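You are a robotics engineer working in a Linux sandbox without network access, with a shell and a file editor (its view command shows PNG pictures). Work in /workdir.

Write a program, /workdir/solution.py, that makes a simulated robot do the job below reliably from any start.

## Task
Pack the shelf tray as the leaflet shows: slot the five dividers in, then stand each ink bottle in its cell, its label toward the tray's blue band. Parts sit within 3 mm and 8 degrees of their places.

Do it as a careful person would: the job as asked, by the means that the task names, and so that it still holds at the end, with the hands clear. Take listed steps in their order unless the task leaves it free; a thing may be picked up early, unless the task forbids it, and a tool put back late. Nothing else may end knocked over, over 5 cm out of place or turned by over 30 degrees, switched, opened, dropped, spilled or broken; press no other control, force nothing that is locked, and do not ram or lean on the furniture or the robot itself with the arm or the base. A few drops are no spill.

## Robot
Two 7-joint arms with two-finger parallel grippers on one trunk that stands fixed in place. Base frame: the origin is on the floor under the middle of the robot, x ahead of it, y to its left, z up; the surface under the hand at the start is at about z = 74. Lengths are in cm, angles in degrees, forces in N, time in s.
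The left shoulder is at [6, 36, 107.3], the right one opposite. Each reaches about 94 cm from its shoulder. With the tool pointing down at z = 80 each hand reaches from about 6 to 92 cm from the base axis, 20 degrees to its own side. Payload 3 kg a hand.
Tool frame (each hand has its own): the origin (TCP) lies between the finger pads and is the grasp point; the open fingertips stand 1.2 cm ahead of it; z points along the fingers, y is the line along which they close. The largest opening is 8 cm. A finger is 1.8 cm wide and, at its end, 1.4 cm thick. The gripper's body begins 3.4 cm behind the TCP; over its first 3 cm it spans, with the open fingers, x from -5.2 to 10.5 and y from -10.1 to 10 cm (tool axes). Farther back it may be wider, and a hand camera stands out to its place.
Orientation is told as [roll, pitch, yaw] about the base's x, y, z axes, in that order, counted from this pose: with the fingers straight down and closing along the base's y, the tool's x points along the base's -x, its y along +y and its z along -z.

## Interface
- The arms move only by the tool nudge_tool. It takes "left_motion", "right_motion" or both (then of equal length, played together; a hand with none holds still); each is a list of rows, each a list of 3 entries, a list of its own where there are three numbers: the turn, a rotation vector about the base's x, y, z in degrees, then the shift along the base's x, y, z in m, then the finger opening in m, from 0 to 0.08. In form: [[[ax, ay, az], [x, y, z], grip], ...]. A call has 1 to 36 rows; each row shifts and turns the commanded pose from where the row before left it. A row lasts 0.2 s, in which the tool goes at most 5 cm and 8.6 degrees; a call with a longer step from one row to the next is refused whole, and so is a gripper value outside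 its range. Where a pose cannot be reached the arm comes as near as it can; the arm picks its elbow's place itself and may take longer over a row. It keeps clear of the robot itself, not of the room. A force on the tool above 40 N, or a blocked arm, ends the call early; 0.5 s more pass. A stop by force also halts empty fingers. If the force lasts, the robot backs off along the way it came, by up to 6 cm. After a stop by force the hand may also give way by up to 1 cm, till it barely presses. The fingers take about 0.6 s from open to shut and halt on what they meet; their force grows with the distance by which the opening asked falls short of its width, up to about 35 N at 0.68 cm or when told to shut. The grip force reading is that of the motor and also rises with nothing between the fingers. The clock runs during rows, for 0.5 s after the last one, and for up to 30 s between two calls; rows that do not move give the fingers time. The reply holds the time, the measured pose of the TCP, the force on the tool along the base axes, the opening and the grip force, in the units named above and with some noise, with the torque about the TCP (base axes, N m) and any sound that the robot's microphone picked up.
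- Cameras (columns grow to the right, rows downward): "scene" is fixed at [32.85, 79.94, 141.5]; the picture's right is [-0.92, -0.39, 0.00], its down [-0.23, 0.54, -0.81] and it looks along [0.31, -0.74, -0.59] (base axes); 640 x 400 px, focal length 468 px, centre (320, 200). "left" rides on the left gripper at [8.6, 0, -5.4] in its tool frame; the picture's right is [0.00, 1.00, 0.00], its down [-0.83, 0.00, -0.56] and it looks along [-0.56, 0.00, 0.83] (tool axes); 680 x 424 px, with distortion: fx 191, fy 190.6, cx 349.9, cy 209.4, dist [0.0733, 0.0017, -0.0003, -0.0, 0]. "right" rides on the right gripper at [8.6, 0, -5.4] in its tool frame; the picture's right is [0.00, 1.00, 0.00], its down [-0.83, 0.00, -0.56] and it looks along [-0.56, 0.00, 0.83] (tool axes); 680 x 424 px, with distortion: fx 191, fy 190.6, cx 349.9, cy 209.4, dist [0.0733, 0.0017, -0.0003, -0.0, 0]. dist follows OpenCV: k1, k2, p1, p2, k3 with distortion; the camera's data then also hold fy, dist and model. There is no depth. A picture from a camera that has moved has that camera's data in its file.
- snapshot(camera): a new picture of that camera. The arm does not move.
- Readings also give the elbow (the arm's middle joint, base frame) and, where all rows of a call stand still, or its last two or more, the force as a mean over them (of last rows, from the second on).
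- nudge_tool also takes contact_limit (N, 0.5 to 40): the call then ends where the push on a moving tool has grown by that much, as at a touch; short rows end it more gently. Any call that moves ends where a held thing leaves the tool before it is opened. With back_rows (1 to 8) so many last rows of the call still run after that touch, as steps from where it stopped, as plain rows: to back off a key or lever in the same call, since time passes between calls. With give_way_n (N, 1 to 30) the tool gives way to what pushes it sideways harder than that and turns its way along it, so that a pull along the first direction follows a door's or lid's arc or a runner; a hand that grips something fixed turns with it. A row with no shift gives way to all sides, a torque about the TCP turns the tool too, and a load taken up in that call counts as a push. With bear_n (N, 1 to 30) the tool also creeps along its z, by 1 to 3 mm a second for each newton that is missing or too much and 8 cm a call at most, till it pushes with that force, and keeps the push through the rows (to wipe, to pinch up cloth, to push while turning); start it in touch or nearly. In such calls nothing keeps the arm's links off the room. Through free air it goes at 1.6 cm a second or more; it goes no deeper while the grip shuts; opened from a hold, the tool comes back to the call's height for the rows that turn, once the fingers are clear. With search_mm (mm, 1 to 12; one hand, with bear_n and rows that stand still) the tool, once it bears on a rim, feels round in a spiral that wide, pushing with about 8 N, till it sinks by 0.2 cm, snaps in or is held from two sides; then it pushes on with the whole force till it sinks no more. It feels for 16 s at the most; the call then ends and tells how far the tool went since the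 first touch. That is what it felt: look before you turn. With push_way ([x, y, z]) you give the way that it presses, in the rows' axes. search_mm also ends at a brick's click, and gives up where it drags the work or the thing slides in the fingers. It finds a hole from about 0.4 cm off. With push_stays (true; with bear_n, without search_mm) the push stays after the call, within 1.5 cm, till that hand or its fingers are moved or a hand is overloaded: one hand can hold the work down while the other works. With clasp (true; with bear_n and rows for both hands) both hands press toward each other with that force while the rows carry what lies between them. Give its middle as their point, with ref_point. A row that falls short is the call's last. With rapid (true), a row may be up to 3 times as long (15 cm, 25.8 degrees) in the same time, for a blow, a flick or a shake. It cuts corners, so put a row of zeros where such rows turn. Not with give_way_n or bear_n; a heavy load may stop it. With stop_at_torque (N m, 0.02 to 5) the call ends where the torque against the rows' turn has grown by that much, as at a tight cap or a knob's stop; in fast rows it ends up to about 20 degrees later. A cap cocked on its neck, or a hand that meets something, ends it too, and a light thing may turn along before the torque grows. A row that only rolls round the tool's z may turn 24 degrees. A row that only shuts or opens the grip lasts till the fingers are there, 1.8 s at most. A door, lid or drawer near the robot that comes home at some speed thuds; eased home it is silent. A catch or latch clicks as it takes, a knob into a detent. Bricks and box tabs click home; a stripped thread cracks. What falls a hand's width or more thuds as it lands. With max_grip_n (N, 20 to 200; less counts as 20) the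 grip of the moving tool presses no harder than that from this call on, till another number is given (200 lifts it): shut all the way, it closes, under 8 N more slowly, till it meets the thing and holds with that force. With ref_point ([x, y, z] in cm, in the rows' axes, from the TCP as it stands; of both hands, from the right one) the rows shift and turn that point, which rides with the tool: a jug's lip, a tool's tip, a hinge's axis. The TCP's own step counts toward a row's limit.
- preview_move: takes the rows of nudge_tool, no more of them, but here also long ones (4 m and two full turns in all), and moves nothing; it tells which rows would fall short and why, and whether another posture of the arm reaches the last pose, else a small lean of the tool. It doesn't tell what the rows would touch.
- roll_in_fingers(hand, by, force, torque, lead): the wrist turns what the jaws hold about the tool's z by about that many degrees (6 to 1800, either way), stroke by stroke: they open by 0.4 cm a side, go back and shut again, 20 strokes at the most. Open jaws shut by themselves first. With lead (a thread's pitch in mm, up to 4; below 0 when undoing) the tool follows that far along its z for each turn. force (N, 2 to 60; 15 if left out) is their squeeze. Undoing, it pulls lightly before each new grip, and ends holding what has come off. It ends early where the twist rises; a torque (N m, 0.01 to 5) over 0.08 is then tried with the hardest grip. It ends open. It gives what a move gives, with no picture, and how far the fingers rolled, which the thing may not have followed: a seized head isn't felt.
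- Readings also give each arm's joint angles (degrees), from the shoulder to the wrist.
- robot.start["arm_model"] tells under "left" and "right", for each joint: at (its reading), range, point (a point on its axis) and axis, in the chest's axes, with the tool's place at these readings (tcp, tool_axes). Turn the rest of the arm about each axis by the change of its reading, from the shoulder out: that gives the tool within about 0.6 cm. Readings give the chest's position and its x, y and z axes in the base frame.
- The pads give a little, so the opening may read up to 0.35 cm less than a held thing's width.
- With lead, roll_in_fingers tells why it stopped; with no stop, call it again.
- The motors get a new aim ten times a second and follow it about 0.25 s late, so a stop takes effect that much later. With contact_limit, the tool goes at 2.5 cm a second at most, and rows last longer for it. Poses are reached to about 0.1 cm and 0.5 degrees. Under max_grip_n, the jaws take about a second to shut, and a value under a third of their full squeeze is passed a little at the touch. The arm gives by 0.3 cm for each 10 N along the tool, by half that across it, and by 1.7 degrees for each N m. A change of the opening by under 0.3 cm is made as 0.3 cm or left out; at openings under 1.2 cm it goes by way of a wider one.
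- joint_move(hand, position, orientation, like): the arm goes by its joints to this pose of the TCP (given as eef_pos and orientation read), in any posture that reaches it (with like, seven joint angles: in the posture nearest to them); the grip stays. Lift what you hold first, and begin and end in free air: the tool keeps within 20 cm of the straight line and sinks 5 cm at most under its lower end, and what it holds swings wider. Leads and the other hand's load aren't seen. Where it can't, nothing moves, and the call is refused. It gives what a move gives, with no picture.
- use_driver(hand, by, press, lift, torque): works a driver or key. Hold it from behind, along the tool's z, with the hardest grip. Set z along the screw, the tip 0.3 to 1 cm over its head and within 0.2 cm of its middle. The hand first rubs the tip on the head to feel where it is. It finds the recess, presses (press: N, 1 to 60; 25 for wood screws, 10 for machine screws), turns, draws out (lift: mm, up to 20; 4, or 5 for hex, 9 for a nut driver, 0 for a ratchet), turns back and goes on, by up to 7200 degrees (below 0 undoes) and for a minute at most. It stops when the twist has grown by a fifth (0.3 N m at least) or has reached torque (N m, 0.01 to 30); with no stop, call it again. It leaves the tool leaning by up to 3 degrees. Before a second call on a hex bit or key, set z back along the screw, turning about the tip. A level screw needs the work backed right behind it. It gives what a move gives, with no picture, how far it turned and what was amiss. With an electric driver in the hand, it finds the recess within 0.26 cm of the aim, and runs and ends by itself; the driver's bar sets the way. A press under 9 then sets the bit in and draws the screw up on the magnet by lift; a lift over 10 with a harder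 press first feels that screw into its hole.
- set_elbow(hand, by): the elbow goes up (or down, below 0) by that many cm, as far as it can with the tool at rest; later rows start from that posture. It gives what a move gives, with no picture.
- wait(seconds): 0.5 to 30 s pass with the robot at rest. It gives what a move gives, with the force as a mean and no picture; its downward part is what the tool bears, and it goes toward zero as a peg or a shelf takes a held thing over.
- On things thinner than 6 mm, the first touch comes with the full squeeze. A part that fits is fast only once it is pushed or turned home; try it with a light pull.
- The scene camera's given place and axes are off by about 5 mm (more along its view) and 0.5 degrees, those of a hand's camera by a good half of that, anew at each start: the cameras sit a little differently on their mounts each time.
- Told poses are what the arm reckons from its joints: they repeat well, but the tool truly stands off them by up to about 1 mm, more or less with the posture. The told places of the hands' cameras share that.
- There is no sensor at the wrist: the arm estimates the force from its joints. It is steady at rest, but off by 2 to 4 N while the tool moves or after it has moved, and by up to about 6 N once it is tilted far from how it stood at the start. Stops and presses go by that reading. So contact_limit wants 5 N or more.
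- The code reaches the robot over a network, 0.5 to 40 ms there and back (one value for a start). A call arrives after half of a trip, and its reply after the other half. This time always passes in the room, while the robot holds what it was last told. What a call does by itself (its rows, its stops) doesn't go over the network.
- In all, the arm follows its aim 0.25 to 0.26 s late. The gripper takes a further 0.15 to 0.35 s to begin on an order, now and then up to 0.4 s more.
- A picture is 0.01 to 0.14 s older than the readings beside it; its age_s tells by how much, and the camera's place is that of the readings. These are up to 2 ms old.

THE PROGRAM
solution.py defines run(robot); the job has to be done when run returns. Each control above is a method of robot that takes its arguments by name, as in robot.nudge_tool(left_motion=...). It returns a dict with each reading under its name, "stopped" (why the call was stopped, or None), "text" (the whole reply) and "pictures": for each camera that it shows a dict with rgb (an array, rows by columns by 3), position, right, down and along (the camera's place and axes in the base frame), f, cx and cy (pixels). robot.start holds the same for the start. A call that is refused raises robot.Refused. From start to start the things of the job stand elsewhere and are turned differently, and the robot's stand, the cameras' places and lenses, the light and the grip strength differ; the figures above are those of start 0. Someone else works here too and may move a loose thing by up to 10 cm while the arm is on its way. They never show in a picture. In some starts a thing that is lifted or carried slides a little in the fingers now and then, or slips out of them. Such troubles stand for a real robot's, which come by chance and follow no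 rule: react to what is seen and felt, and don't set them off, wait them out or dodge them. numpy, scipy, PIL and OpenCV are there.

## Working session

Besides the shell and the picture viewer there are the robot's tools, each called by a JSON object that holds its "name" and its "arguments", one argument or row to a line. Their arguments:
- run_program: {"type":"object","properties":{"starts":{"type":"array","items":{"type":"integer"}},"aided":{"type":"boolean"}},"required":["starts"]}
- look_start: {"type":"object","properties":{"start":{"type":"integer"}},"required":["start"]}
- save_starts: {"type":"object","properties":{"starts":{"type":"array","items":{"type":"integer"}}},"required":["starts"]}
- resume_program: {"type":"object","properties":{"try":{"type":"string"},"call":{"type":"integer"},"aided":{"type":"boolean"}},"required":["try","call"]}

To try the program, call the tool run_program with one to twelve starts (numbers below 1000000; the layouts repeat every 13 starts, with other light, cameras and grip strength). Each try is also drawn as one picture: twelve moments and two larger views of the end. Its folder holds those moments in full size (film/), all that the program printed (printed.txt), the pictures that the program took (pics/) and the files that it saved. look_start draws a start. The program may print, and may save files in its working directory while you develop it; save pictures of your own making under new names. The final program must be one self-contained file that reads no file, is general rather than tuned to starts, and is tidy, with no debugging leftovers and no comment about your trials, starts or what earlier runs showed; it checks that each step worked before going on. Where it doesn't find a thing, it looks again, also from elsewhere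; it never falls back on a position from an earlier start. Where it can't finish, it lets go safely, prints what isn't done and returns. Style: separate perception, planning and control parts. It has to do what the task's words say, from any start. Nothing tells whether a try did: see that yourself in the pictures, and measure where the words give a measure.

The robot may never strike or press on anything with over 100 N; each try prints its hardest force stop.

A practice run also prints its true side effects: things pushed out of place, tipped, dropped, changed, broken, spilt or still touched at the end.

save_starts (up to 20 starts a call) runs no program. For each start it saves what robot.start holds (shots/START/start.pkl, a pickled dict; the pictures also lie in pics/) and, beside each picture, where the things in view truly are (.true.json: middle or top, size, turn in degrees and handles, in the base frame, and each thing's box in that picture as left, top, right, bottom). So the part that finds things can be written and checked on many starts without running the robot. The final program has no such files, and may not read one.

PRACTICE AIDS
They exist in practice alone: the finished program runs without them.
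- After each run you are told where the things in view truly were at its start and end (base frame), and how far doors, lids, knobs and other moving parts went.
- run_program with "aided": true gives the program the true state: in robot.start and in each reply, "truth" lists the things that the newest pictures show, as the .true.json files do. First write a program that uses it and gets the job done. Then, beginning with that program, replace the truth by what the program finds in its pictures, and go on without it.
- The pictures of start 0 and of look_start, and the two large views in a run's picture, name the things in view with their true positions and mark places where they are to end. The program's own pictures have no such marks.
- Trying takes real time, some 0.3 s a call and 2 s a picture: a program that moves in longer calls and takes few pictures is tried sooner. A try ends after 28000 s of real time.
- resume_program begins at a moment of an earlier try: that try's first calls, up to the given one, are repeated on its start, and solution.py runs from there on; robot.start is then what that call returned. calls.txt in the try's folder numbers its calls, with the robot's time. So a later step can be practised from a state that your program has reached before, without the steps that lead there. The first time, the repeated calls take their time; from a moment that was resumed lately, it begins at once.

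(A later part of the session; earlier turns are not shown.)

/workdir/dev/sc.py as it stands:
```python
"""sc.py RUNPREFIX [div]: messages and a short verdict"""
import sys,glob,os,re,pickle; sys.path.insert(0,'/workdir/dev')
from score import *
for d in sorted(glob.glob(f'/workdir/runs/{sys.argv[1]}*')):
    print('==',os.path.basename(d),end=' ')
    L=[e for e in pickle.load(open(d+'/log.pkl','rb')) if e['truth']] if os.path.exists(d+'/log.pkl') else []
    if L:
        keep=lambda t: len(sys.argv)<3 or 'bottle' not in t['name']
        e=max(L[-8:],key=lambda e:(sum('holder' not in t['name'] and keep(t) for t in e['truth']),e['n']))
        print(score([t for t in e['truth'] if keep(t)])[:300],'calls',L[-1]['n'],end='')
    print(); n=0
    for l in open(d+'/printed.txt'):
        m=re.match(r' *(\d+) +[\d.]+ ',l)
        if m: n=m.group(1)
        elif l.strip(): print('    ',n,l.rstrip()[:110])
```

View /workdir/runs/016_start103/film.png

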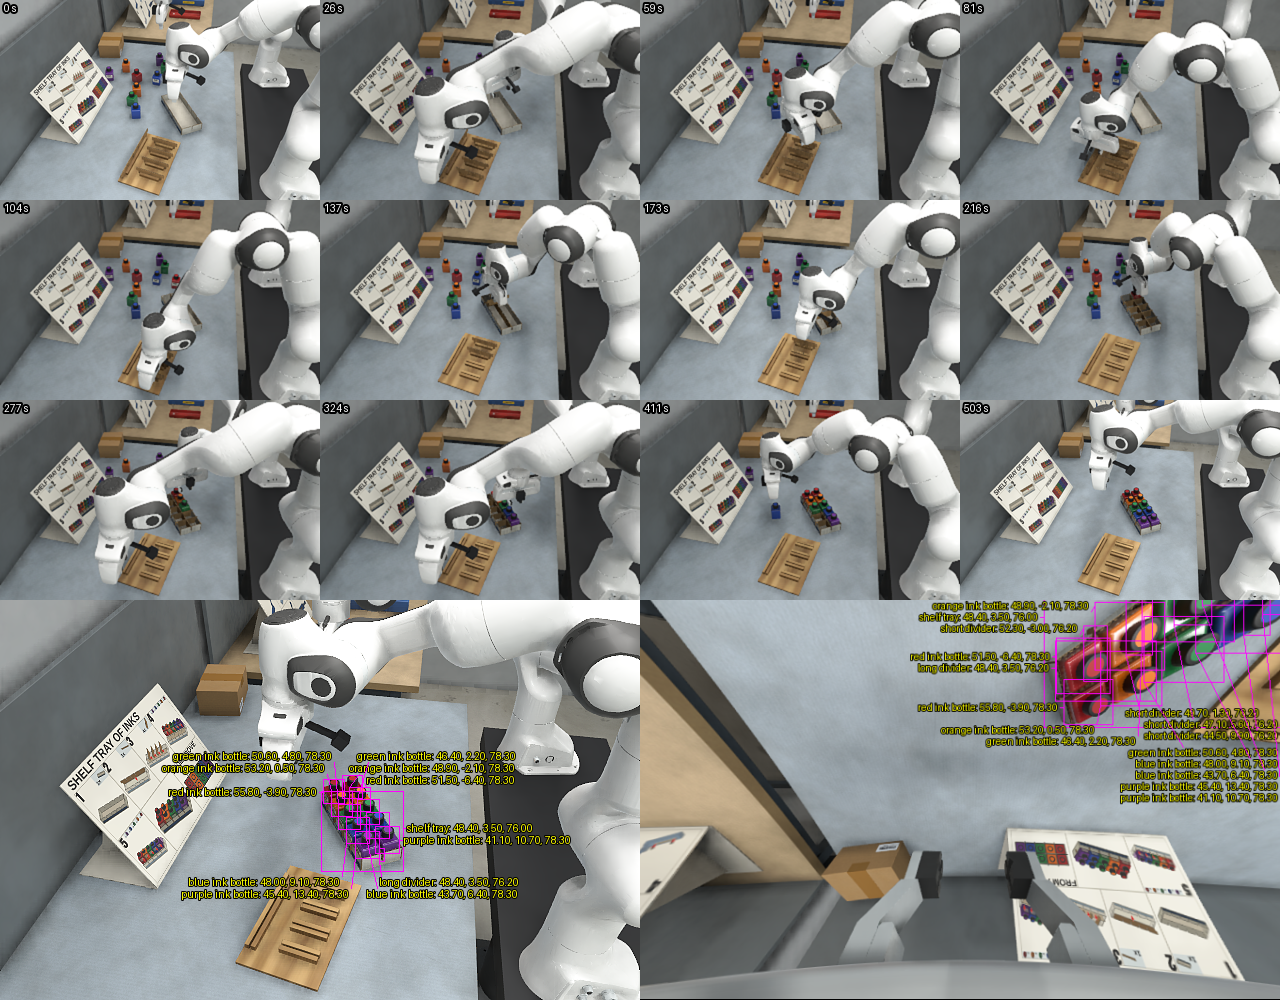

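{"name": "run_program", "arguments": {
  "starts": [106,107,108,109,110,111,112,113,114,115,116,117]
}}

```text
start 106: the program ran to its end; ended at 484 s after 269 calls; force stops 0; side effects: none; picture: runs/017_start106/film.png
truly, at the start (base frame, cm): shelf tray middle [52.9, 9.7, 76.0], turned -9.0 degrees; long divider middle [67.4, 39.0, 76.6], turned -61.0 degrees; short divider middle [55.5, 41.0, 76.6], turned 29.0 degrees; short divider middle [58.2, 36.2, 76.6], turned 29.0 degrees; short divider middle [60.8, 31.4, 76.6], turned 29.0 degrees; short divider middle [63.5, 26.6, 76.6], turned 29.0 degrees; red ink bottle middle [50.3, -17.2, 77.9], turned -163.0 degrees; red ink bottle middle [90.8, -31.2, 77.9], turned 56.0 degrees; orange ink bottle middle [82.6, -10.9, 77.9], turned -41.0 degrees; orange ink bottle middle [67.5, -27.0, 77.9], turned 52.0 degrees; green ink bottle middle [74.5, 2.4, 77.9], turned -162.0 degrees; green ink bottle middle [82.9, -22.1, 77.9], turned -30.0 degrees; blue ink bottle middle [68.0, -5.5, 77.9], turned -64.0 degrees; blue ink bottle middle [41.4, -34.7, 77.9], turned 84.0 degrees; purple ink bottle middle [46.1, -8.0, 77.9], turned -2.0 degrees; purple ink bottle middle [73.6, -17.5, 77.9], turned -105.0 degrees
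truly, at the end (base frame, cm): shelf tray middle [52.6, 9.7, 76.0], turned -9.0 degrees; long divider middle [52.6, 9.7, 76.2], turned -9.0 degrees; short divider middle [45.2, 10.9, 76.2], turned -99.0 degrees; short divider middle [50.1, 10.1, 76.2], turned -99.0 degrees; short divider middle [55.0, 9.3, 76.2], turned -99.0 degrees; short divider middle [60.0, 8.5, 76.2], turned -99.0 degrees; red ink bottle middle [43.1, 13.7, 78.3], turned -9.0 degrees; red ink bottle middle [42.3, 8.7, 78.3], turned -9.0 degrees; orange ink bottle middle [48.1, 13.0, 78.3], turned -9.0 degrees; orange ink bottle middle [47.3, 8.0, 78.3], turned -9.0 degrees; green ink bottle middle [53.1, 12.1, 78.3], turned -9.0 degrees; green ink bottle middle [52.2, 7.2, 78.3], turned -9.0 degrees; blue ink bottle middle [58.0, 11.4, 78.3], turned -9.0 degrees; blue ink bottle middle [57.0, 6.4, 78.3], turned -10.0 degrees; purple ink bottle middle [62.1, 5.5, 78.3], turned -9.0 degrees; purple ink bottle middle [62.9, 10.7, 78.3], turned -10.0 degrees

start 107: the program ran to its end; ended at 537 s after 303 calls; force stops 0; side effects: none; picture: runs/017_start107/film.png
truly, at the start (base frame, cm): shelf tray middle [75.8, 4.7, 76.0], turned -89.0 degrees; long divider middle [77.7, 37.3, 76.6], turned -117.0 degrees; short divider middle [72.6, 48.3, 76.6], turned -27.0 degrees; short divider middle [70.1, 43.4, 76.6], turned -27.0 degrees; short divider middle [67.6, 38.5, 76.6], turned -27.0 degrees; short divider middle [65.1, 33.6, 76.6], turned -27.0 degrees; red ink bottle middle [68.9, -36.8, 77.9], turned -27.0 degrees; red ink bottle middle [51.3, -7.6, 77.9], turned 131.0 degrees; orange ink bottle middle [87.4, 8.9, 77.9], turned -84.0 degrees; orange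 ink bottle middle [62.6, -13.8, 77.9], turned 27.0 degrees; green ink bottle middle [89.2, -15.0, 77.9], turned 61.0 degrees; green ink bottle middle [69.6, -28.8, 77.9], turned 56.0 degrees; blue ink bottle middle [55.7, -23.1, 77.9], turned 173.0 degrees; blue ink bottle middle [84.5, -37.8, 77.9], turned 62.0 degrees; purple ink bottle middle [60.3, 3.6, 77.9], turned 65.0 degrees; purple ink bottle middle [81.6, -25.4, 77.9], turned 65.0 degrees
truly, at the end (base frame, cm): shelf tray middle [75.9, 5.1, 76.0], turned -89.0 degrees; long divider middle [75.8, 5.1, 76.2], turned -89.0 degrees; short divider middle [75.7, 12.7, 76.2], turned 1.0 degrees; short divider middle [75.8, 7.6, 76.2], turned 1.0 degrees; short divider middle [75.9, 2.6, 76.2], turned 1.0 degrees; short divider middle [76.0, -2.4, 76.2], turned 1.0 degrees; red ink bottle middle [73.2, 15.2, 78.3], turned -90.0 degrees; red ink bottle middle [78.1, 15.2, 78.3], turned -89.0 degrees; orange ink bottle middle [73.2, 10.2, 78.3], turned -89.0 degrees; orange ink bottle middle [78.3, 10.2, 78.3], turned -90.0 degrees; green ink bottle middle [73.3, 5.2, 78.3], turned -90.0 degrees; green ink bottle middle [78.2, 5.2, 78.3], turned -89.0 degrees; blue ink bottle middle [78.3, 0.1, 78.3], turned -88.0 degrees; blue ink bottle middle [73.5, 0.1, 78.3], turned -89.0 degrees; purple ink bottle middle [73.5, -4.9, 78.3], turned -89.0 degrees; purple ink bottle middle [78.5, -4.7, 78.3], turned -88.0 degrees

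start 108: the program ran to its end; ended at 497 s after 300 calls; force stops 0; side effects: none; picture: runs/017_start108/film.png
truly, at the start (base frame, cm): shelf tray middle [55.5, 13.1, 76.0], turned 99.0 degrees; long divider middle [83.2, 49.1, 76.6], turned -61.0 degrees; short divider middle [71.3, 51.1, 76.6], turned 29.0 degrees; short divider middle [73.9, 46.2, 76.6], turned 29.0 degrees; short divider middle [76.6, 41.4, 76.6], turned 29.0 degrees; short divider middle [79.2, 36.6, 76.6], turned 29.0 degrees; red ink bottle middle [88.8, -14.5, 77.9], turned 160.0 degrees; red ink bottle middle [81.2, -5.7, 77.9], turned -3.0 degrees; orange ink bottle middle [73.7, 25.8, 77.9], turned 3.0 degrees; orange ink bottle middle [58.9, -15.2, 77.9], turned 97.0 degrees; green ink bottle middle [84.5, 20.7, 77.9], turned 145.0 degrees; green ink bottle middle [72.0, -19.7, 77.9], turned -171.0 degrees; blue ink bottle middle [77.1, 8.8, 77.9], turned -179.0 degrees; blue ink bottle middle [69.1, -30.8, 77.9], turned 63.0 degrees; purple ink bottle middle [81.3, -13.8, 77.9], turned 143.0 degrees; purple ink bottle middle [60.9, -7.1, 77.9], turned 72.0 degrees
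truly, at the end (base frame, cm): shelf tray middle [55.3, 13.5, 76.0], turned 99.0 degrees; long divider middle [55.3, 13.5, 76.2], turned -81.0 degrees; short divider middle [56.5, 6.0, 76.2], turned 9.0 degrees; short divider middle [55.7, 11.0, 76.2], turned 9.0 degrees; short divider middle [54.9, 16.0, 76.2], turned 9.0 degrees; short divider middle [54.1, 20.9, 76.2], turned 9.0 degrees; red ink bottle middle [59.3, 3.9, 78.3], turned 99.0 degrees; red ink bottle middle [54.4, 3.3, 78.3], turned 99.0 degrees; orange ink bottle middle [58.5, 9.0, 78.3], turned 98.0 degrees; orange ink bottle middle [53.7, 8.2, 78.3], turned 99.0 degrees; green ink bottle middle [52.7, 13.2, 78.3], turned 98.0 degrees; green ink bottle middle [57.7, 13.9, 78.3], turned 99.0 degrees; blue ink bottle middle [52.0, 18.2, 78.3], turned 99.0 degrees; blue ink bottle middle [57.1, 18.8, 78.3], turned 99.0 degrees; purple ink bottle middle [56.2, 23.8, 78.3], turned 99.0 degrees; purple ink bottle middle [51.2, 23.1, 78.3], turned 99.0 degrees

start 109: the program ran to its end; ended at 341 s after 159 calls; force stops 0; side effects: none; picture: runs/017_start109/film.png
truly, at the start (base frame, cm): shelf tray middle [75.0, -0.2, 76.0], turned -176.0 degrees; long divider middle [84.2, 31.1, 76.6], turned -100.0 degrees; short divider middle [76.2, 40.2, 76.6], turned -10.0 degrees; short divider middle [75.2, 34.8, 76.6], turned -10.0 degrees; short divider middle [74.2, 29.4, 76.6], turned -10.0 degrees; short divider middle [73.3, 24.0, 76.6], turned -10.0 degrees; red ink bottle middle [80.2, -35.3, 77.9], turned -89.0 degrees; red ink bottle middle [91.5, -28.5, 77.9], turned 138.0 degrees; orange ink bottle middle [75.7, -14.6, 77.9], turned -39.0 degrees; orange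 ink bottle middle [60.5, -11.8, 77.9], turned -90.0 degrees; green ink bottle middle [52.7, -16.6, 77.9], turned 95.0 degrees; green ink bottle middle [45.1, -23.8, 77.9], turned 61.0 degrees; blue ink bottle middle [54.6, -0.7, 77.9], turned -143.0 degrees; blue ink bottle middle [84.3, -45.2, 77.9], turned 139.0 degrees; purple ink bottle middle [81.2, -24.9, 77.9], turned -126.0 degrees; purple ink bottle middle [51.0, -38.5, 77.9], turned -1.0 degrees
truly, at the end (base frame, cm): shelf tray middle [75.1, 0.0, 76.0], turned -177.0 degrees; long divider middle [75.1, 0.0, 76.2], turned 3.0 degrees; short divider middle [77.6, 0.1, 76.2], turned -87.0 degrees; short divider middle [72.6, -0.2, 76.2], turned -87.0 degrees; short divider middle [67.6, -0.4, 76.2], turned -87.0 degrees; short divider middle [73.2, 24.2, 76.6], turned -11.0 degrees; red ink bottle middle [80.2, -35.3, 77.9], turned -89.0 degrees; red ink bottle middle [91.5, -28.5, 77.9], turned 138.0 degrees; orange ink bottle middle [75.7, -14.6, 77.9], turned -39.0 degrees; orange ink bottle middle [60.5, -11.8, 77.9], turned -90.0 degrees; green ink bottle middle [52.7, -16.6, 77.9], turned 95.0 degrees; green ink bottle middle [45.1, -23.8, 77.9], turned 61.0 degrees; blue ink bottle middle [54.6, -0.7, 77.9], turned -143.0 degrees; blue ink bottle middle [84.3, -45.2, 77.9], turned 139.0 degrees; purple ink bottle middle [81.2, -24.9, 77.9], turned -126.0 degrees; purple ink bottle middle [51.0, -38.5, 77.9], turned -1.0 degrees

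start 110: the program ran to its end; ended at 479 s after 257 calls; force stops 0; side effects: none; picture: runs/017_start110/film.png
truly, at the start (base frame, cm): shelf tray middle [50.0, 10.0, 76.0], turned -17.0 degrees; long divider middle [73.0, 33.1, 76.6], turned -115.0 degrees; short divider middle [67.6, 43.9, 76.6], turned -25.0 degrees; short divider middle [65.3, 38.9, 76.6], turned -25.0 degrees; short divider middle [62.9, 34.0, 76.6], turned -25.0 degrees; short divider middle [60.5, 29.0, 76.6], turned -25.0 degrees; red ink bottle middle [85.3, -28.3, 77.9], turned 148.0 degrees; red ink bottle middle [75.3, -34.2, 77.9], turned -36.0 degrees; orange ink bottle middle [81.7, 7.6, 77.9], turned -124.0 degrees; orange ink bottle middle [66.3, -3.7, 77.9], turned 108.0 degrees; green ink bottle middle [72.5, -11.5, 77.9], turned -97.0 degrees; green ink bottle middle [63.0, -27.1, 77.9], turned -25.0 degrees; blue ink bottle middle [57.5, -14.1, 77.9], turned 103.0 degrees; blue ink bottle middle [81.0, -10.5, 77.9], turned -47.0 degrees; purple ink bottle middle [71.2, 12.1, 77.9], turned 108.0 degrees; purple ink bottle middle [54.5, -3.4, 77.9], turned 134.0 degrees
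truly, at the end (base frame, cm): shelf tray middle [49.9, 10.1, 76.0], turned -17.0 degrees; long divider middle [49.9, 10.1, 76.2], turned -17.0 degrees; short divider middle [42.7, 12.4, 76.2], turned -107.0 degrees; short divider middle [47.5, 10.9, 76.2], turned -107.0 degrees; short divider middle [52.3, 9.4, 76.2], turned -107.0 degrees; short divider middle [57.1, 7.9, 76.2], turned -107.0 degrees; red ink bottle middle [39.7, 10.7, 78.3], turned -17.0 degrees; red ink bottle middle [41.1, 15.4, 78.3], turned -17.0 degrees; orange ink bottle middle [44.4, 9.1, 78.3], turned -17.0 degrees; orange ink bottle middle [45.9, 14.0, 78.3], turned -17.0 degrees; green ink bottle middle [50.7, 12.5, 78.3], turned -17.0 degrees; green ink bottle middle [49.2, 7.6, 78.3], turned -18.0 degrees; blue ink bottle middle [55.4, 11.0, 78.3], turned -18.0 degrees; blue ink bottle middle [53.9, 6.2, 78.3], turned -17.0 degrees; purple ink bottle middle [58.7, 4.8, 78.3], turned -18.0 degrees; purple ink bottle middle [60.2, 9.6, 78.3], turned -16.0 degrees

start 111: the program ran to its end; ended at 469 s after 272 calls; force stops 0; side effects: none; picture: runs/017_start111/film.png
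truly, at the start (base frame, cm): shelf tray middle [60.8, 5.1, 76.0], turned -85.0 degrees; long divider middle [63.7, 42.7, 76.6], turned -59.0 degrees; short divider middle [51.7, 44.2, 76.6], turned 31.0 degrees; short divider middle [54.6, 39.5, 76.6], turned 31.0 degrees; short divider middle [57.4, 34.8, 76.6], turned 31.0 degrees; short divider middle [60.3, 30.1, 76.6], turned 31.0 degrees; red ink bottle middle [73.8, -15.8, 77.9], turned 15.0 degrees; red ink bottle middle [79.9, 4.6, 77.9], turned -111.0 degrees; orange ink bottle middle [49.3, 5.3, 77.9], turned -156.0 degrees; orange ink bottle middle [45.7, -7.0, 77.9], turned 161.0 degrees; green ink bottle middle [61.0, -14.3, 77.9], turned 164.0 degrees; green ink bottle middle [62.0, -21.5, 77.9], turned -70.0 degrees; blue ink bottle middle [80.4, -24.2, 77.9], turned 93.0 degrees; blue ink bottle middle [47.8, -41.7, 77.9], turned -59.0 degrees; purple ink bottle middle [80.9, -40.2, 77.9], turned -32.0 degrees; purple ink bottle middle [72.7, -24.1, 77.9], turned 55.0 degrees
truly, at the end (base frame, cm): shelf tray middle [60.7, 5.4, 76.0], turned -85.0 degrees; long divider middle [60.7, 5.4, 76.2], turned -85.0 degrees; short divider middle [60.0, 12.9, 76.2], turned 5.0 degrees; short divider middle [60.4, 7.9, 76.2], turned 5.0 degrees; short divider middle [60.9, 3.0, 76.2], turned 5.0 degrees; short divider middle [61.3, -2.0, 76.2], turned 5.0 degrees; red ink bottle middle [62.3, 15.7, 78.3], turned -85.0 degrees; red ink bottle middle [57.4, 15.2, 78.3], turned -86.0 degrees; orange ink bottle middle [62.7, 10.6, 78.3], turned -83.0 degrees; orange ink bottle middle [57.8, 10.3, 78.3], turned -86.0 degrees; green ink bottle middle [63.1, 5.7, 78.3], turned -85.0 degrees; green ink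 bottle middle [58.2, 5.3, 78.3], turned -87.0 degrees; blue ink bottle middle [58.7, 0.2, 78.3], turned -85.0 degrees; blue ink bottle middle [63.6, 0.7, 78.3], turned -85.0 degrees; purple ink bottle middle [64.0, -4.4, 78.3], turned -84.0 degrees; purple ink bottle middle [59.0, -4.7, 78.3], turned -84.0 degrees

start 112: the program ran to its end; ended at 433 s after 249 calls; force stops 0; side effects: none; picture: runs/017_start112/film.png
truly, at the start (base frame, cm): shelf tray middle [60.3, 7.2, 76.0], turned -154.0 degrees; long divider middle [78.0, 39.7, 76.6], turned -114.0 degrees; short divider middle [72.4, 50.5, 76.6], turned -24.0 degrees; short divider middle [70.1, 45.5, 76.6], turned -24.0 degrees; short divider middle [67.9, 40.4, 76.6], turned -24.0 degrees; short divider middle [65.6, 35.4, 76.6], turned -24.0 degrees; red ink bottle middle [74.2, 22.4, 77.9], turned -19.0 degrees; red ink bottle middle [71.7, -18.9, 77.9], turned 146.0 degrees; orange ink bottle middle [80.4, 5.4, 77.9], turned -170.0 degrees; orange ink bottle middle [77.3, -8.1, 77.9], turned 123.0 degrees; green ink bottle middle [86.5, -11.2, 77.9], turned -48.0 degrees; green ink bottle middle [89.8, -18.7, 77.9], turned -104.0 degrees; blue ink bottle middle [72.0, -27.3, 77.9], turned 137.0 degrees; blue ink bottle middle [76.0, -36.2, 77.9], turned -129.0 degrees; purple ink bottle middle [48.2, -8.1, 77.9], turned 15.0 degrees; purple ink bottle middle [66.2, -36.2, 77.9], turned -99.0 degrees
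truly, at the end (base frame, cm): shelf tray middle [60.8, 7.4, 76.0], turned -154.0 degrees; long divider middle [60.8, 7.4, 76.2], turned -154.0 degrees; short divider middle [67.6, 10.7, 76.2], turned -65.0 degrees; short divider middle [63.1, 8.5, 76.2], turned -64.0 degrees; short divider middle [58.5, 6.4, 76.2], turned -64.0 degrees; short divider middle [54.1, 4.3, 76.2], turned -65.0 degrees; red ink bottle middle [71.0, 9.4, 78.3], turned -155.0 degrees; red ink bottle middle [68.9, 14.0, 78.3], turned -155.0 degrees; orange ink bottle middle [64.3, 11.9, 78.3], turned -155.0 degrees; orange ink bottle middle [66.4, 7.3, 78.3], turned -155.0 degrees; green ink bottle middle [61.9, 5.1, 78.3], turned -155.0 degrees; green ink bottle middle [59.7, 9.8, 78.3], turned -154.0 degrees; blue ink bottle middle [55.3, 7.5, 78.3], turned -154.0 degrees; blue ink bottle middle [57.4, 3.1, 78.3], turned -155.0 degrees; purple ink bottle middle [50.7, 5.4, 78.3], turned -154.0 degrees; purple ink bottle middle [52.9, 0.9, 78.3], turned -154.0 degrees

start 113: the program ran to its end; ended at 547 s after 321 calls; force stops 0; side effects: none; picture: runs/017_start113/film.png
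truly, at the start (base frame, cm): shelf tray middle [57.1, 5.7, 76.0], turned 175.0 degrees; long divider middle [70.5, 30.7, 76.6], turned -103.0 degrees; short divider middle [63.0, 40.2, 76.6], turned -13.0 degrees; short divider middle [61.7, 34.9, 76.6], turned -13.0 degrees; short divider middle [60.4, 29.5, 76.6], turned -13.0 degrees; short divider middle [59.2, 24.2, 76.6], turned -13.0 degrees; red ink bottle middle [45.7, -16.7, 77.9], turned 144.0 degrees; red ink bottle middle [60.9, -25.7, 77.9], turned 71.0 degrees; orange ink bottle middle [55.7, -12.4, 77.9], turned 81.0 degrees; orange ink bottle middle [78.1, -2.2, 77.9], turned -108.0 degrees; green ink bottle middle [68.2, -36.2, 77.9], turned 151.0 degrees; green ink bottle middle [79.1, -26.2, 77.9], turned 77.0 degrees; blue ink bottle middle [80.5, -18.5, 77.9], turned 138.0 degrees; blue ink bottle middle [90.2, -27.0, 77.9], turned 25.0 degrees; purple ink bottle middle [93.5, -38.7, 77.9], turned 41.0 degrees; purple ink bottle middle [78.7, -35.3, 77.9], turned -103.0 degrees
truly, at the end (base frame, cm): shelf tray middle [57.4, 5.6, 76.0], turned 175.0 degrees; long divider middle [57.4, 5.6, 76.2], turned -5.0 degrees; short divider middle [64.9, 5.1, 76.2], turned -95.0 degrees; short divider middle [59.9, 5.5, 76.2], turned -95.0 degrees; short divider middle [55.0, 5.9, 76.2], turned -95.0 degrees; short divider middle [49.9, 6.2, 76.2], turned -95.0 degrees; red ink bottle middle [67.3, 2.4, 78.3], turned 176.0 degrees; red ink bottle middle [67.7, 7.3, 78.3], turned 175.0 degrees; orange ink bottle middle [62.2, 2.8, 78.3], turned 176.0 degrees; orange ink bottle middle [62.6, 7.7, 78.3], turned 175.0 degrees; green ink bottle middle [57.7, 8.0, 78.3], turned 177.0 degrees;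 green ink bottle middle [57.3, 3.2, 78.3], turned 174.0 degrees; blue ink bottle middle [52.4, 3.6, 78.3], turned 175.0 degrees; blue ink bottle middle [52.7, 8.6, 78.3], turned 174.0 degrees; purple ink bottle middle [47.6, 9.1, 78.3], turned 173.0 degrees; purple ink bottle middle [47.2, 4.0, 78.3], turned 175.0 degrees

start 114: the program ran to its end; ended at 614 s after 307 calls; force stops 0; side effects: none; picture: runs/017_start114/film.png
truly, at the start (base frame, cm): shelf tray middle [54.0, 7.8, 76.0], turned 70.0 degrees; long divider middle [82.4, 36.0, 76.6], turned -97.0 degrees; short divider middle [74.0, 44.6, 76.6], turned -7.0 degrees; short divider middle [73.3, 39.2, 76.6], turned -7.0 degrees; short divider middle [72.6, 33.7, 76.6], turned -7.0 degrees; short divider middle [71.8, 28.3, 76.6], turned -7.0 degrees; red ink bottle middle [52.8, -33.8, 77.9], turned -42.0 degrees; red ink bottle middle [65.5, -34.4, 77.9], turned -82.0 degrees; orange ink bottle middle [76.0, 5.6, 77.9], turned 93.0 degrees; orange ink bottle middle [83.6, -16.0, 77.9], turned -75.0 degrees; green ink bottle middle [50.2, -20.3, 77.9], turned 139.0 degrees; green ink bottle middle [66.8, -17.6, 77.9], turned 156.0 degrees; blue ink bottle middle [68.8, -8.0, 77.9], turned 88.0 degrees; blue ink bottle middle [78.1, -30.5, 77.9], turned 115.0 degrees; purple ink bottle middle [57.9, -10.0, 77.9], turned -96.0 degrees; purple ink bottle middle [74.8, -18.5, 77.9], turned -95.0 degrees
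truly, at the end (base frame, cm): shelf tray middle [54.3, 7.7, 76.0], turned 70.0 degrees; long divider middle [54.4, 7.7, 76.2], turned 70.0 degrees; short divider middle [51.7, 0.7, 76.2], turned -20.0 degrees; short divider middle [53.5, 5.4, 76.2], turned -20.0 degrees; short divider middle [55.2, 10.0, 76.2], turned -20.0 degrees; short divider middle [57.0, 14.7, 76.2], turned -20.0 degrees; red ink bottle middle [48.6, -0.8, 78.3], turned 69.0 degrees; red ink bottle middle [53.2, -2.4, 78.3], turned 69.0 degrees; orange ink bottle middle [50.2, 3.9, 78.3], turned 70.0 degrees; orange ink bottle middle [55.0, 2.3, 78.3], turned 70.0 degrees; green ink bottle middle [52.1, 8.7, 78.3], turned 70.0 degrees; green ink bottle middle [56.6, 6.9, 78.3], turned 71.0 degrees; blue ink bottle middle [53.8, 13.3, 78.3], turned 69.0 degrees; blue ink bottle middle [58.5, 11.6, 78.3], turned 71.0 degrees; purple ink bottle middle [60.2, 16.3, 78.3], turned 70.0 degrees; purple ink bottle middle [55.4, 17.9, 78.3], turned 71.0 degrees

start 115: the program ran to its end; ended at 494 s after 275 calls; force stops 0; side effects: none; picture: runs/017_start115/film.png
truly, at the start (base frame, cm): shelf tray middle [65.0, 8.8, 76.0], turned 3.0 degrees; long divider middle [76.3, 32.4, 76.6], turned -114.0 degrees; short divider middle [70.8, 43.2, 76.6], turned -24.0 degrees; short divider middle [68.5, 38.2, 76.6], turned -24.0 degrees; short divider middle [66.2, 33.2, 76.6], turned -24.0 degrees; short divider middle [63.9, 28.2, 76.6], turned -24.0 degrees; red ink bottle middle [72.2, -22.3, 77.9], turned -81.0 degrees; red ink bottle middle [49.6, -13.3, 77.9], turned -57.0 degrees; orange ink bottle middle [45.3, 5.0, 77.9], turned 155.0 degrees; orange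 ink bottle middle [73.1, -11.5, 77.9], turned 110.0 degrees; green ink bottle middle [84.1, 12.5, 77.9], turned -133.0 degrees; green ink bottle middle [67.1, -37.0, 77.9], turned -3.0 degrees; blue ink bottle middle [85.2, -23.6, 77.9], turned 107.0 degrees; blue ink bottle middle [61.2, -5.1, 77.9], turned -140.0 degrees; purple ink bottle middle [82.7, -7.9, 77.9], turned 138.0 degrees; purple ink bottle middle [50.2, -30.5, 77.9], turned 121.0 degrees
truly, at the end (base frame, cm): shelf tray middle [64.9, 9.0, 76.0], turned 2.0 degrees; long divider middle [64.9, 9.0, 76.2], turned 2.0 degrees; short divider middle [57.4, 8.7, 76.2], turned -87.0 degrees; short divider middle [62.4, 9.0, 76.2], turned -87.0 degrees; short divider middle [67.4, 9.1, 76.2], turned -88.0 degrees; short divider middle [72.4, 9.4, 76.2], turned -88.0 degrees; red ink bottle middle [55.1, 6.1, 78.3], turned 2.0 degrees; red ink bottle middle [54.8, 11.2, 78.3], turned 2.0 degrees; orange ink bottle middle [60.1, 6.3, 78.3], turned 3.0 degrees; orange ink bottle middle [59.8, 11.4, 78.3], turned 3.0 degrees; green ink bottle middle [65.1, 6.4, 78.3], turned 3.0 degrees; green ink bottle middle [64.8, 11.5, 78.3], turned 2.0 degrees; blue ink bottle middle [70.2, 6.6, 78.3], turned 2.0 degrees; blue ink bottle middle [69.8, 11.6, 78.3], turned 2.0 degrees; purple ink bottle middle [75.1, 6.9, 78.3], turned 2.0 degrees; purple ink bottle middle [74.8, 11.9, 78.3], turned 1.0 degrees

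start 116: the program ran to its end; ended at 472 s after 254 calls; force stops 0; side effects: none; picture: runs/017_start116/film.png
truly, at the start (base frame, cm): shelf tray middle [48.0, 3.2, 76.0], turned 122.0 degrees; long divider middle [63.1, 32.1, 76.6], turned -100.0 degrees; short divider middle [55.1, 41.1, 76.6], turned -10.0 degrees; short divider middle [54.1, 35.7, 76.6], turned -10.0 degrees; short divider middle [53.1, 30.3, 76.6], turned -10.0 degrees; short divider middle [52.1, 24.9, 76.6], turned -10.0 degrees; red ink bottle middle [75.5, -20.0, 77.9], turned 59.0 degrees; red ink bottle middle [53.3, -18.7, 77.9], turned -180.0 degrees; orange ink bottle middle [72.6, -7.8, 77.9], turned 108.0 degrees; orange ink bottle middle [84.3, -29.1, 77.9], turned 98.0 degrees; green ink bottle middle [72.9, 0.1, 77.9], turned 77.0 degrees; green ink bottle middle [61.6, -31.7, 77.9], turned -91.0 degrees; blue ink bottle middle [68.9, 8.0, 77.9], turned -76.0 degrees; blue ink bottle middle [64.0, -20.1, 77.9], turned 173.0 degrees; purple ink bottle middle [91.3, -19.3, 77.9], turned -165.0 degrees; purple ink bottle middle [66.1, -39.4, 77.9], turned 104.0 degrees
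truly, at the end (base frame, cm): shelf tray middle [48.3, 3.2, 76.0], turned 122.0 degrees; long divider middle [48.3, 3.2, 76.2], turned -58.0 degrees; short divider middle [52.3, -3.1, 76.2], turned -148.0 degrees; short divider middle [49.6, 1.1, 76.2], turned -148.0 degrees; short divider middle [47.0, 5.3, 76.2], turned -148.0 degrees; short divider middle [44.4, 9.5, 76.2], turned -148.0 degrees; red ink bottle middle [55.7, -4.0, 78.3], turned 122.0 degrees; red ink bottle middle [51.5, -6.7, 78.3], turned 122.0 degrees; orange ink bottle middle [48.8, -2.3, 78.3], turned 122.0 degrees; orange ink bottle middle [53.0, 0.3, 78.3], turned 122.0 degrees; green ink bottle middle [46.3, 1.9, 78.3], turned 121.0 degrees; green ink bottle middle [50.4, 4.5, 78.3], turned 122.0 degrees; blue ink bottle middle [47.7, 8.8, 78.3], turned 122.0 degrees; blue ink bottle middle [43.5, 5.9, 78.3], turned 122.0 degrees; purple ink bottle middle [45.1, 12.8, 78.3], turned 122.0 degrees; purple ink bottle middle [40.9, 10.4, 78.3], turned 122.0 degrees

start 117: the program ran to its end; ended at 625 s after 306 calls; force stops 0; side effects: none; picture: runs/017_start117/film.png
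truly, at the start (base frame, cm): shelf tray middle [59.3, 4.2, 76.0], turned -83.0 degrees; long divider middle [78.9, 36.9, 76.6], turned -72.0 degrees; short divider middle [67.6, 41.2, 76.6], turned 18.0 degrees; short divider middle [69.2, 35.9, 76.6], turned 18.0 degrees; short divider middle [70.9, 30.7, 76.6], turned 18.0 degrees; short divider middle [72.6, 25.5, 76.6], turned 18.0 degrees; red ink bottle middle [75.2, -21.5, 77.9], turned -103.0 degrees; red ink bottle middle [62.4, -16.3, 77.9], turned -10.0 degrees; orange ink bottle middle [75.8, 9.6, 77.9], turned 108.0 degrees; orange ink bottle middle [60.9, -24.7, 77.9], turned -79.0 degrees; green ink bottle middle [73.2, -13.3, 77.9], turned -37.0 degrees; green ink bottle middle [57.0, -38.9, 77.9], turned -81.0 degrees; blue ink bottle middle [83.8, -25.7, 77.9], turned -29.0 degrees; blue ink bottle middle [40.6, -25.6, 77.9], turned 84.0 degrees; purple ink bottle middle [70.5, -29.4, 77.9], turned -99.0 degrees; purple ink bottle middle [43.2, -0.4, 77.9], turned -149.0 degrees
truly, at the end (base frame, cm): shelf tray middle [59.3, 4.5, 76.0], turned -83.0 degrees; long divider middle [59.3, 4.5, 76.2], turned -83.0 degrees; short divider middle [58.4, 12.0, 76.2], turned 7.0 degrees; short divider middle [59.0, 6.9, 76.2], turned 7.0 degrees; short divider middle [59.6, 2.0, 76.2], turned 7.0 degrees; short divider middle [72.5, 25.8, 76.6], turned 18.0 degrees; red ink bottle middle [75.2, -21.5, 77.9], turned -103.0 degrees; red ink bottle middle [62.4, -16.3, 77.9], turned -10.0 degrees; orange ink bottle middle [75.8, 9.6, 77.9], turned 108.0 degrees; orange ink bottle middle [60.9, -24.7, 77.9], turned -79.0 degrees; green ink bottle middle [73.2, -13.3, 77.9], turned -37.0 degrees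; green ink bottle middle [57.0, -38.9, 77.9], turned -81.0 degrees; blue ink bottle middle [83.8, -25.7, 77.9], turned -29.0 degrees; blue ink bottle middle [40.6, -25.6, 77.9], turned 84.0 degrees; purple ink bottle middle [70.5, -29.4, 77.9], turned -99.0 degrees; purple ink bottle middle [43.2, -0.4, 77.9], turned -149.0 degrees
```

```bash
cd /workdir; python dev/sc.py 017 | grep -v cpu
```

```text
== 017_start106 
     269 The tray is packed.
== 017_start107 
     168 Setback: the purple bottle slipped out of the fingers.
     235 Setback: the green bottle slipped out of the fingers.
     262 Setback: the blue bottle slipped out of the fingers.
     303 The tray is packed.
== 017_start108 
     214 Setback: the red bottle did not go in.
     300 The tray is packed.
== 017_start109 
     52 Going on without one place: no short part can be brought to its place.
     72 Setback: the short divider slipped out of the fingers.
     152 Going on without one place: no short part can be brought to its place.
     154 Going on without one place: no short part can be brought to its place.
     159 Not done: the short divider at [-7.5, 0.0] in the tray; the red bottle at [-10.0, 2.5] in the tray; the orange
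== 017_start110 
     257 The tray is packed.
== 017_start111 
     144 Setback: the green bottle slipped out of the fingers.
     272 The tray is packed.
== 017_start112 
     122 Setback: the orange bottle is not where it was.
     249 The tray is packed.
== 017_start113 
     213 Setback: the red bottle slipped out of the fingers.
     321 The tray is packed.
== 017_start114 
     73 Setback: the left arm fell short.
     307 The tray is packed.
== 017_start115 
     275 The tray is packed.
== 017_start116 
     254 The tray is packed.
== 017_start117 
     93 Setback: the short divider is not where it was.
     127 Setback: the short divider was not found.
     156 Setback: the short divider was not found.
     193 Setback: the short divider was not found.
     210 Going on without one place: no short part is in sight.
     236 Setback: the short divider was not found.
     266 Setback: the short divider was not found.
     306 Setback: the short divider was not found.
     306 CRASH Traceback (most recent call last):
     306   File "solution.py", line 2587, in attempt
     306     step(*arguments)
     306     ~~~~^^^^^^^^^^^^
     306   File "solution.py", line 2546, in advance
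     306     self.locate(part)
     306     ~~~~~~~~~~~^^^^^^
     306   File "solution.py", line 2196, in locate
     306     raise Setback(f"the {part.name} was not found")
     306 <run_path>.Setback: the short divider was not found
     306 During handling of the above exception, another exception occurred:
     306 Traceback (most recent call last):
     306   File "solution.py", line 2686, in run
     306     try: _run(Proxy(robot))
     306          ~~~~^^^^^^^^^^^^^^
     306   File "solution.py", line 2636, in run
     306     packer.work()
     306     ~~~~~~~~~~~^^
     306   File "solution.py", line 2621, in work
     306     if not self.fill_all(places):
     306            ~~~~~~~~~~~~~^^^^^^^^
     306   File "solution.py", line 2610, in fill_all
     306     self.fill(kind, place)
     306     ~~~~~~~~~^^^^^^^^^^^^^
     306   File "solution.py", line 2600, in fill
     306     self.attempt(self.advance, kind, place)
     306     ~~~~~~~~~~~~^^^^^^^^^^^^^^^^^^^^^^^^^^^
     306   File "solution.py", line 2593, in attempt
     306     self.robot.wait(seconds=1.5)
     306     ~~~~~~~~~~~~~~~^^^^^^^^^^^^^
     306   File "solution.py", line 2659, in call
     306     if s.n >= MAX_CALLS or CUR['p'].setbacks > MAX_SETBACKS: raise RuntimeError('dev cutoff')
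     306                                                              ^^^^^^^^^^^^^^^^^^^^^^^^^^^^^^^^
     306 RuntimeError: dev cutoff
```

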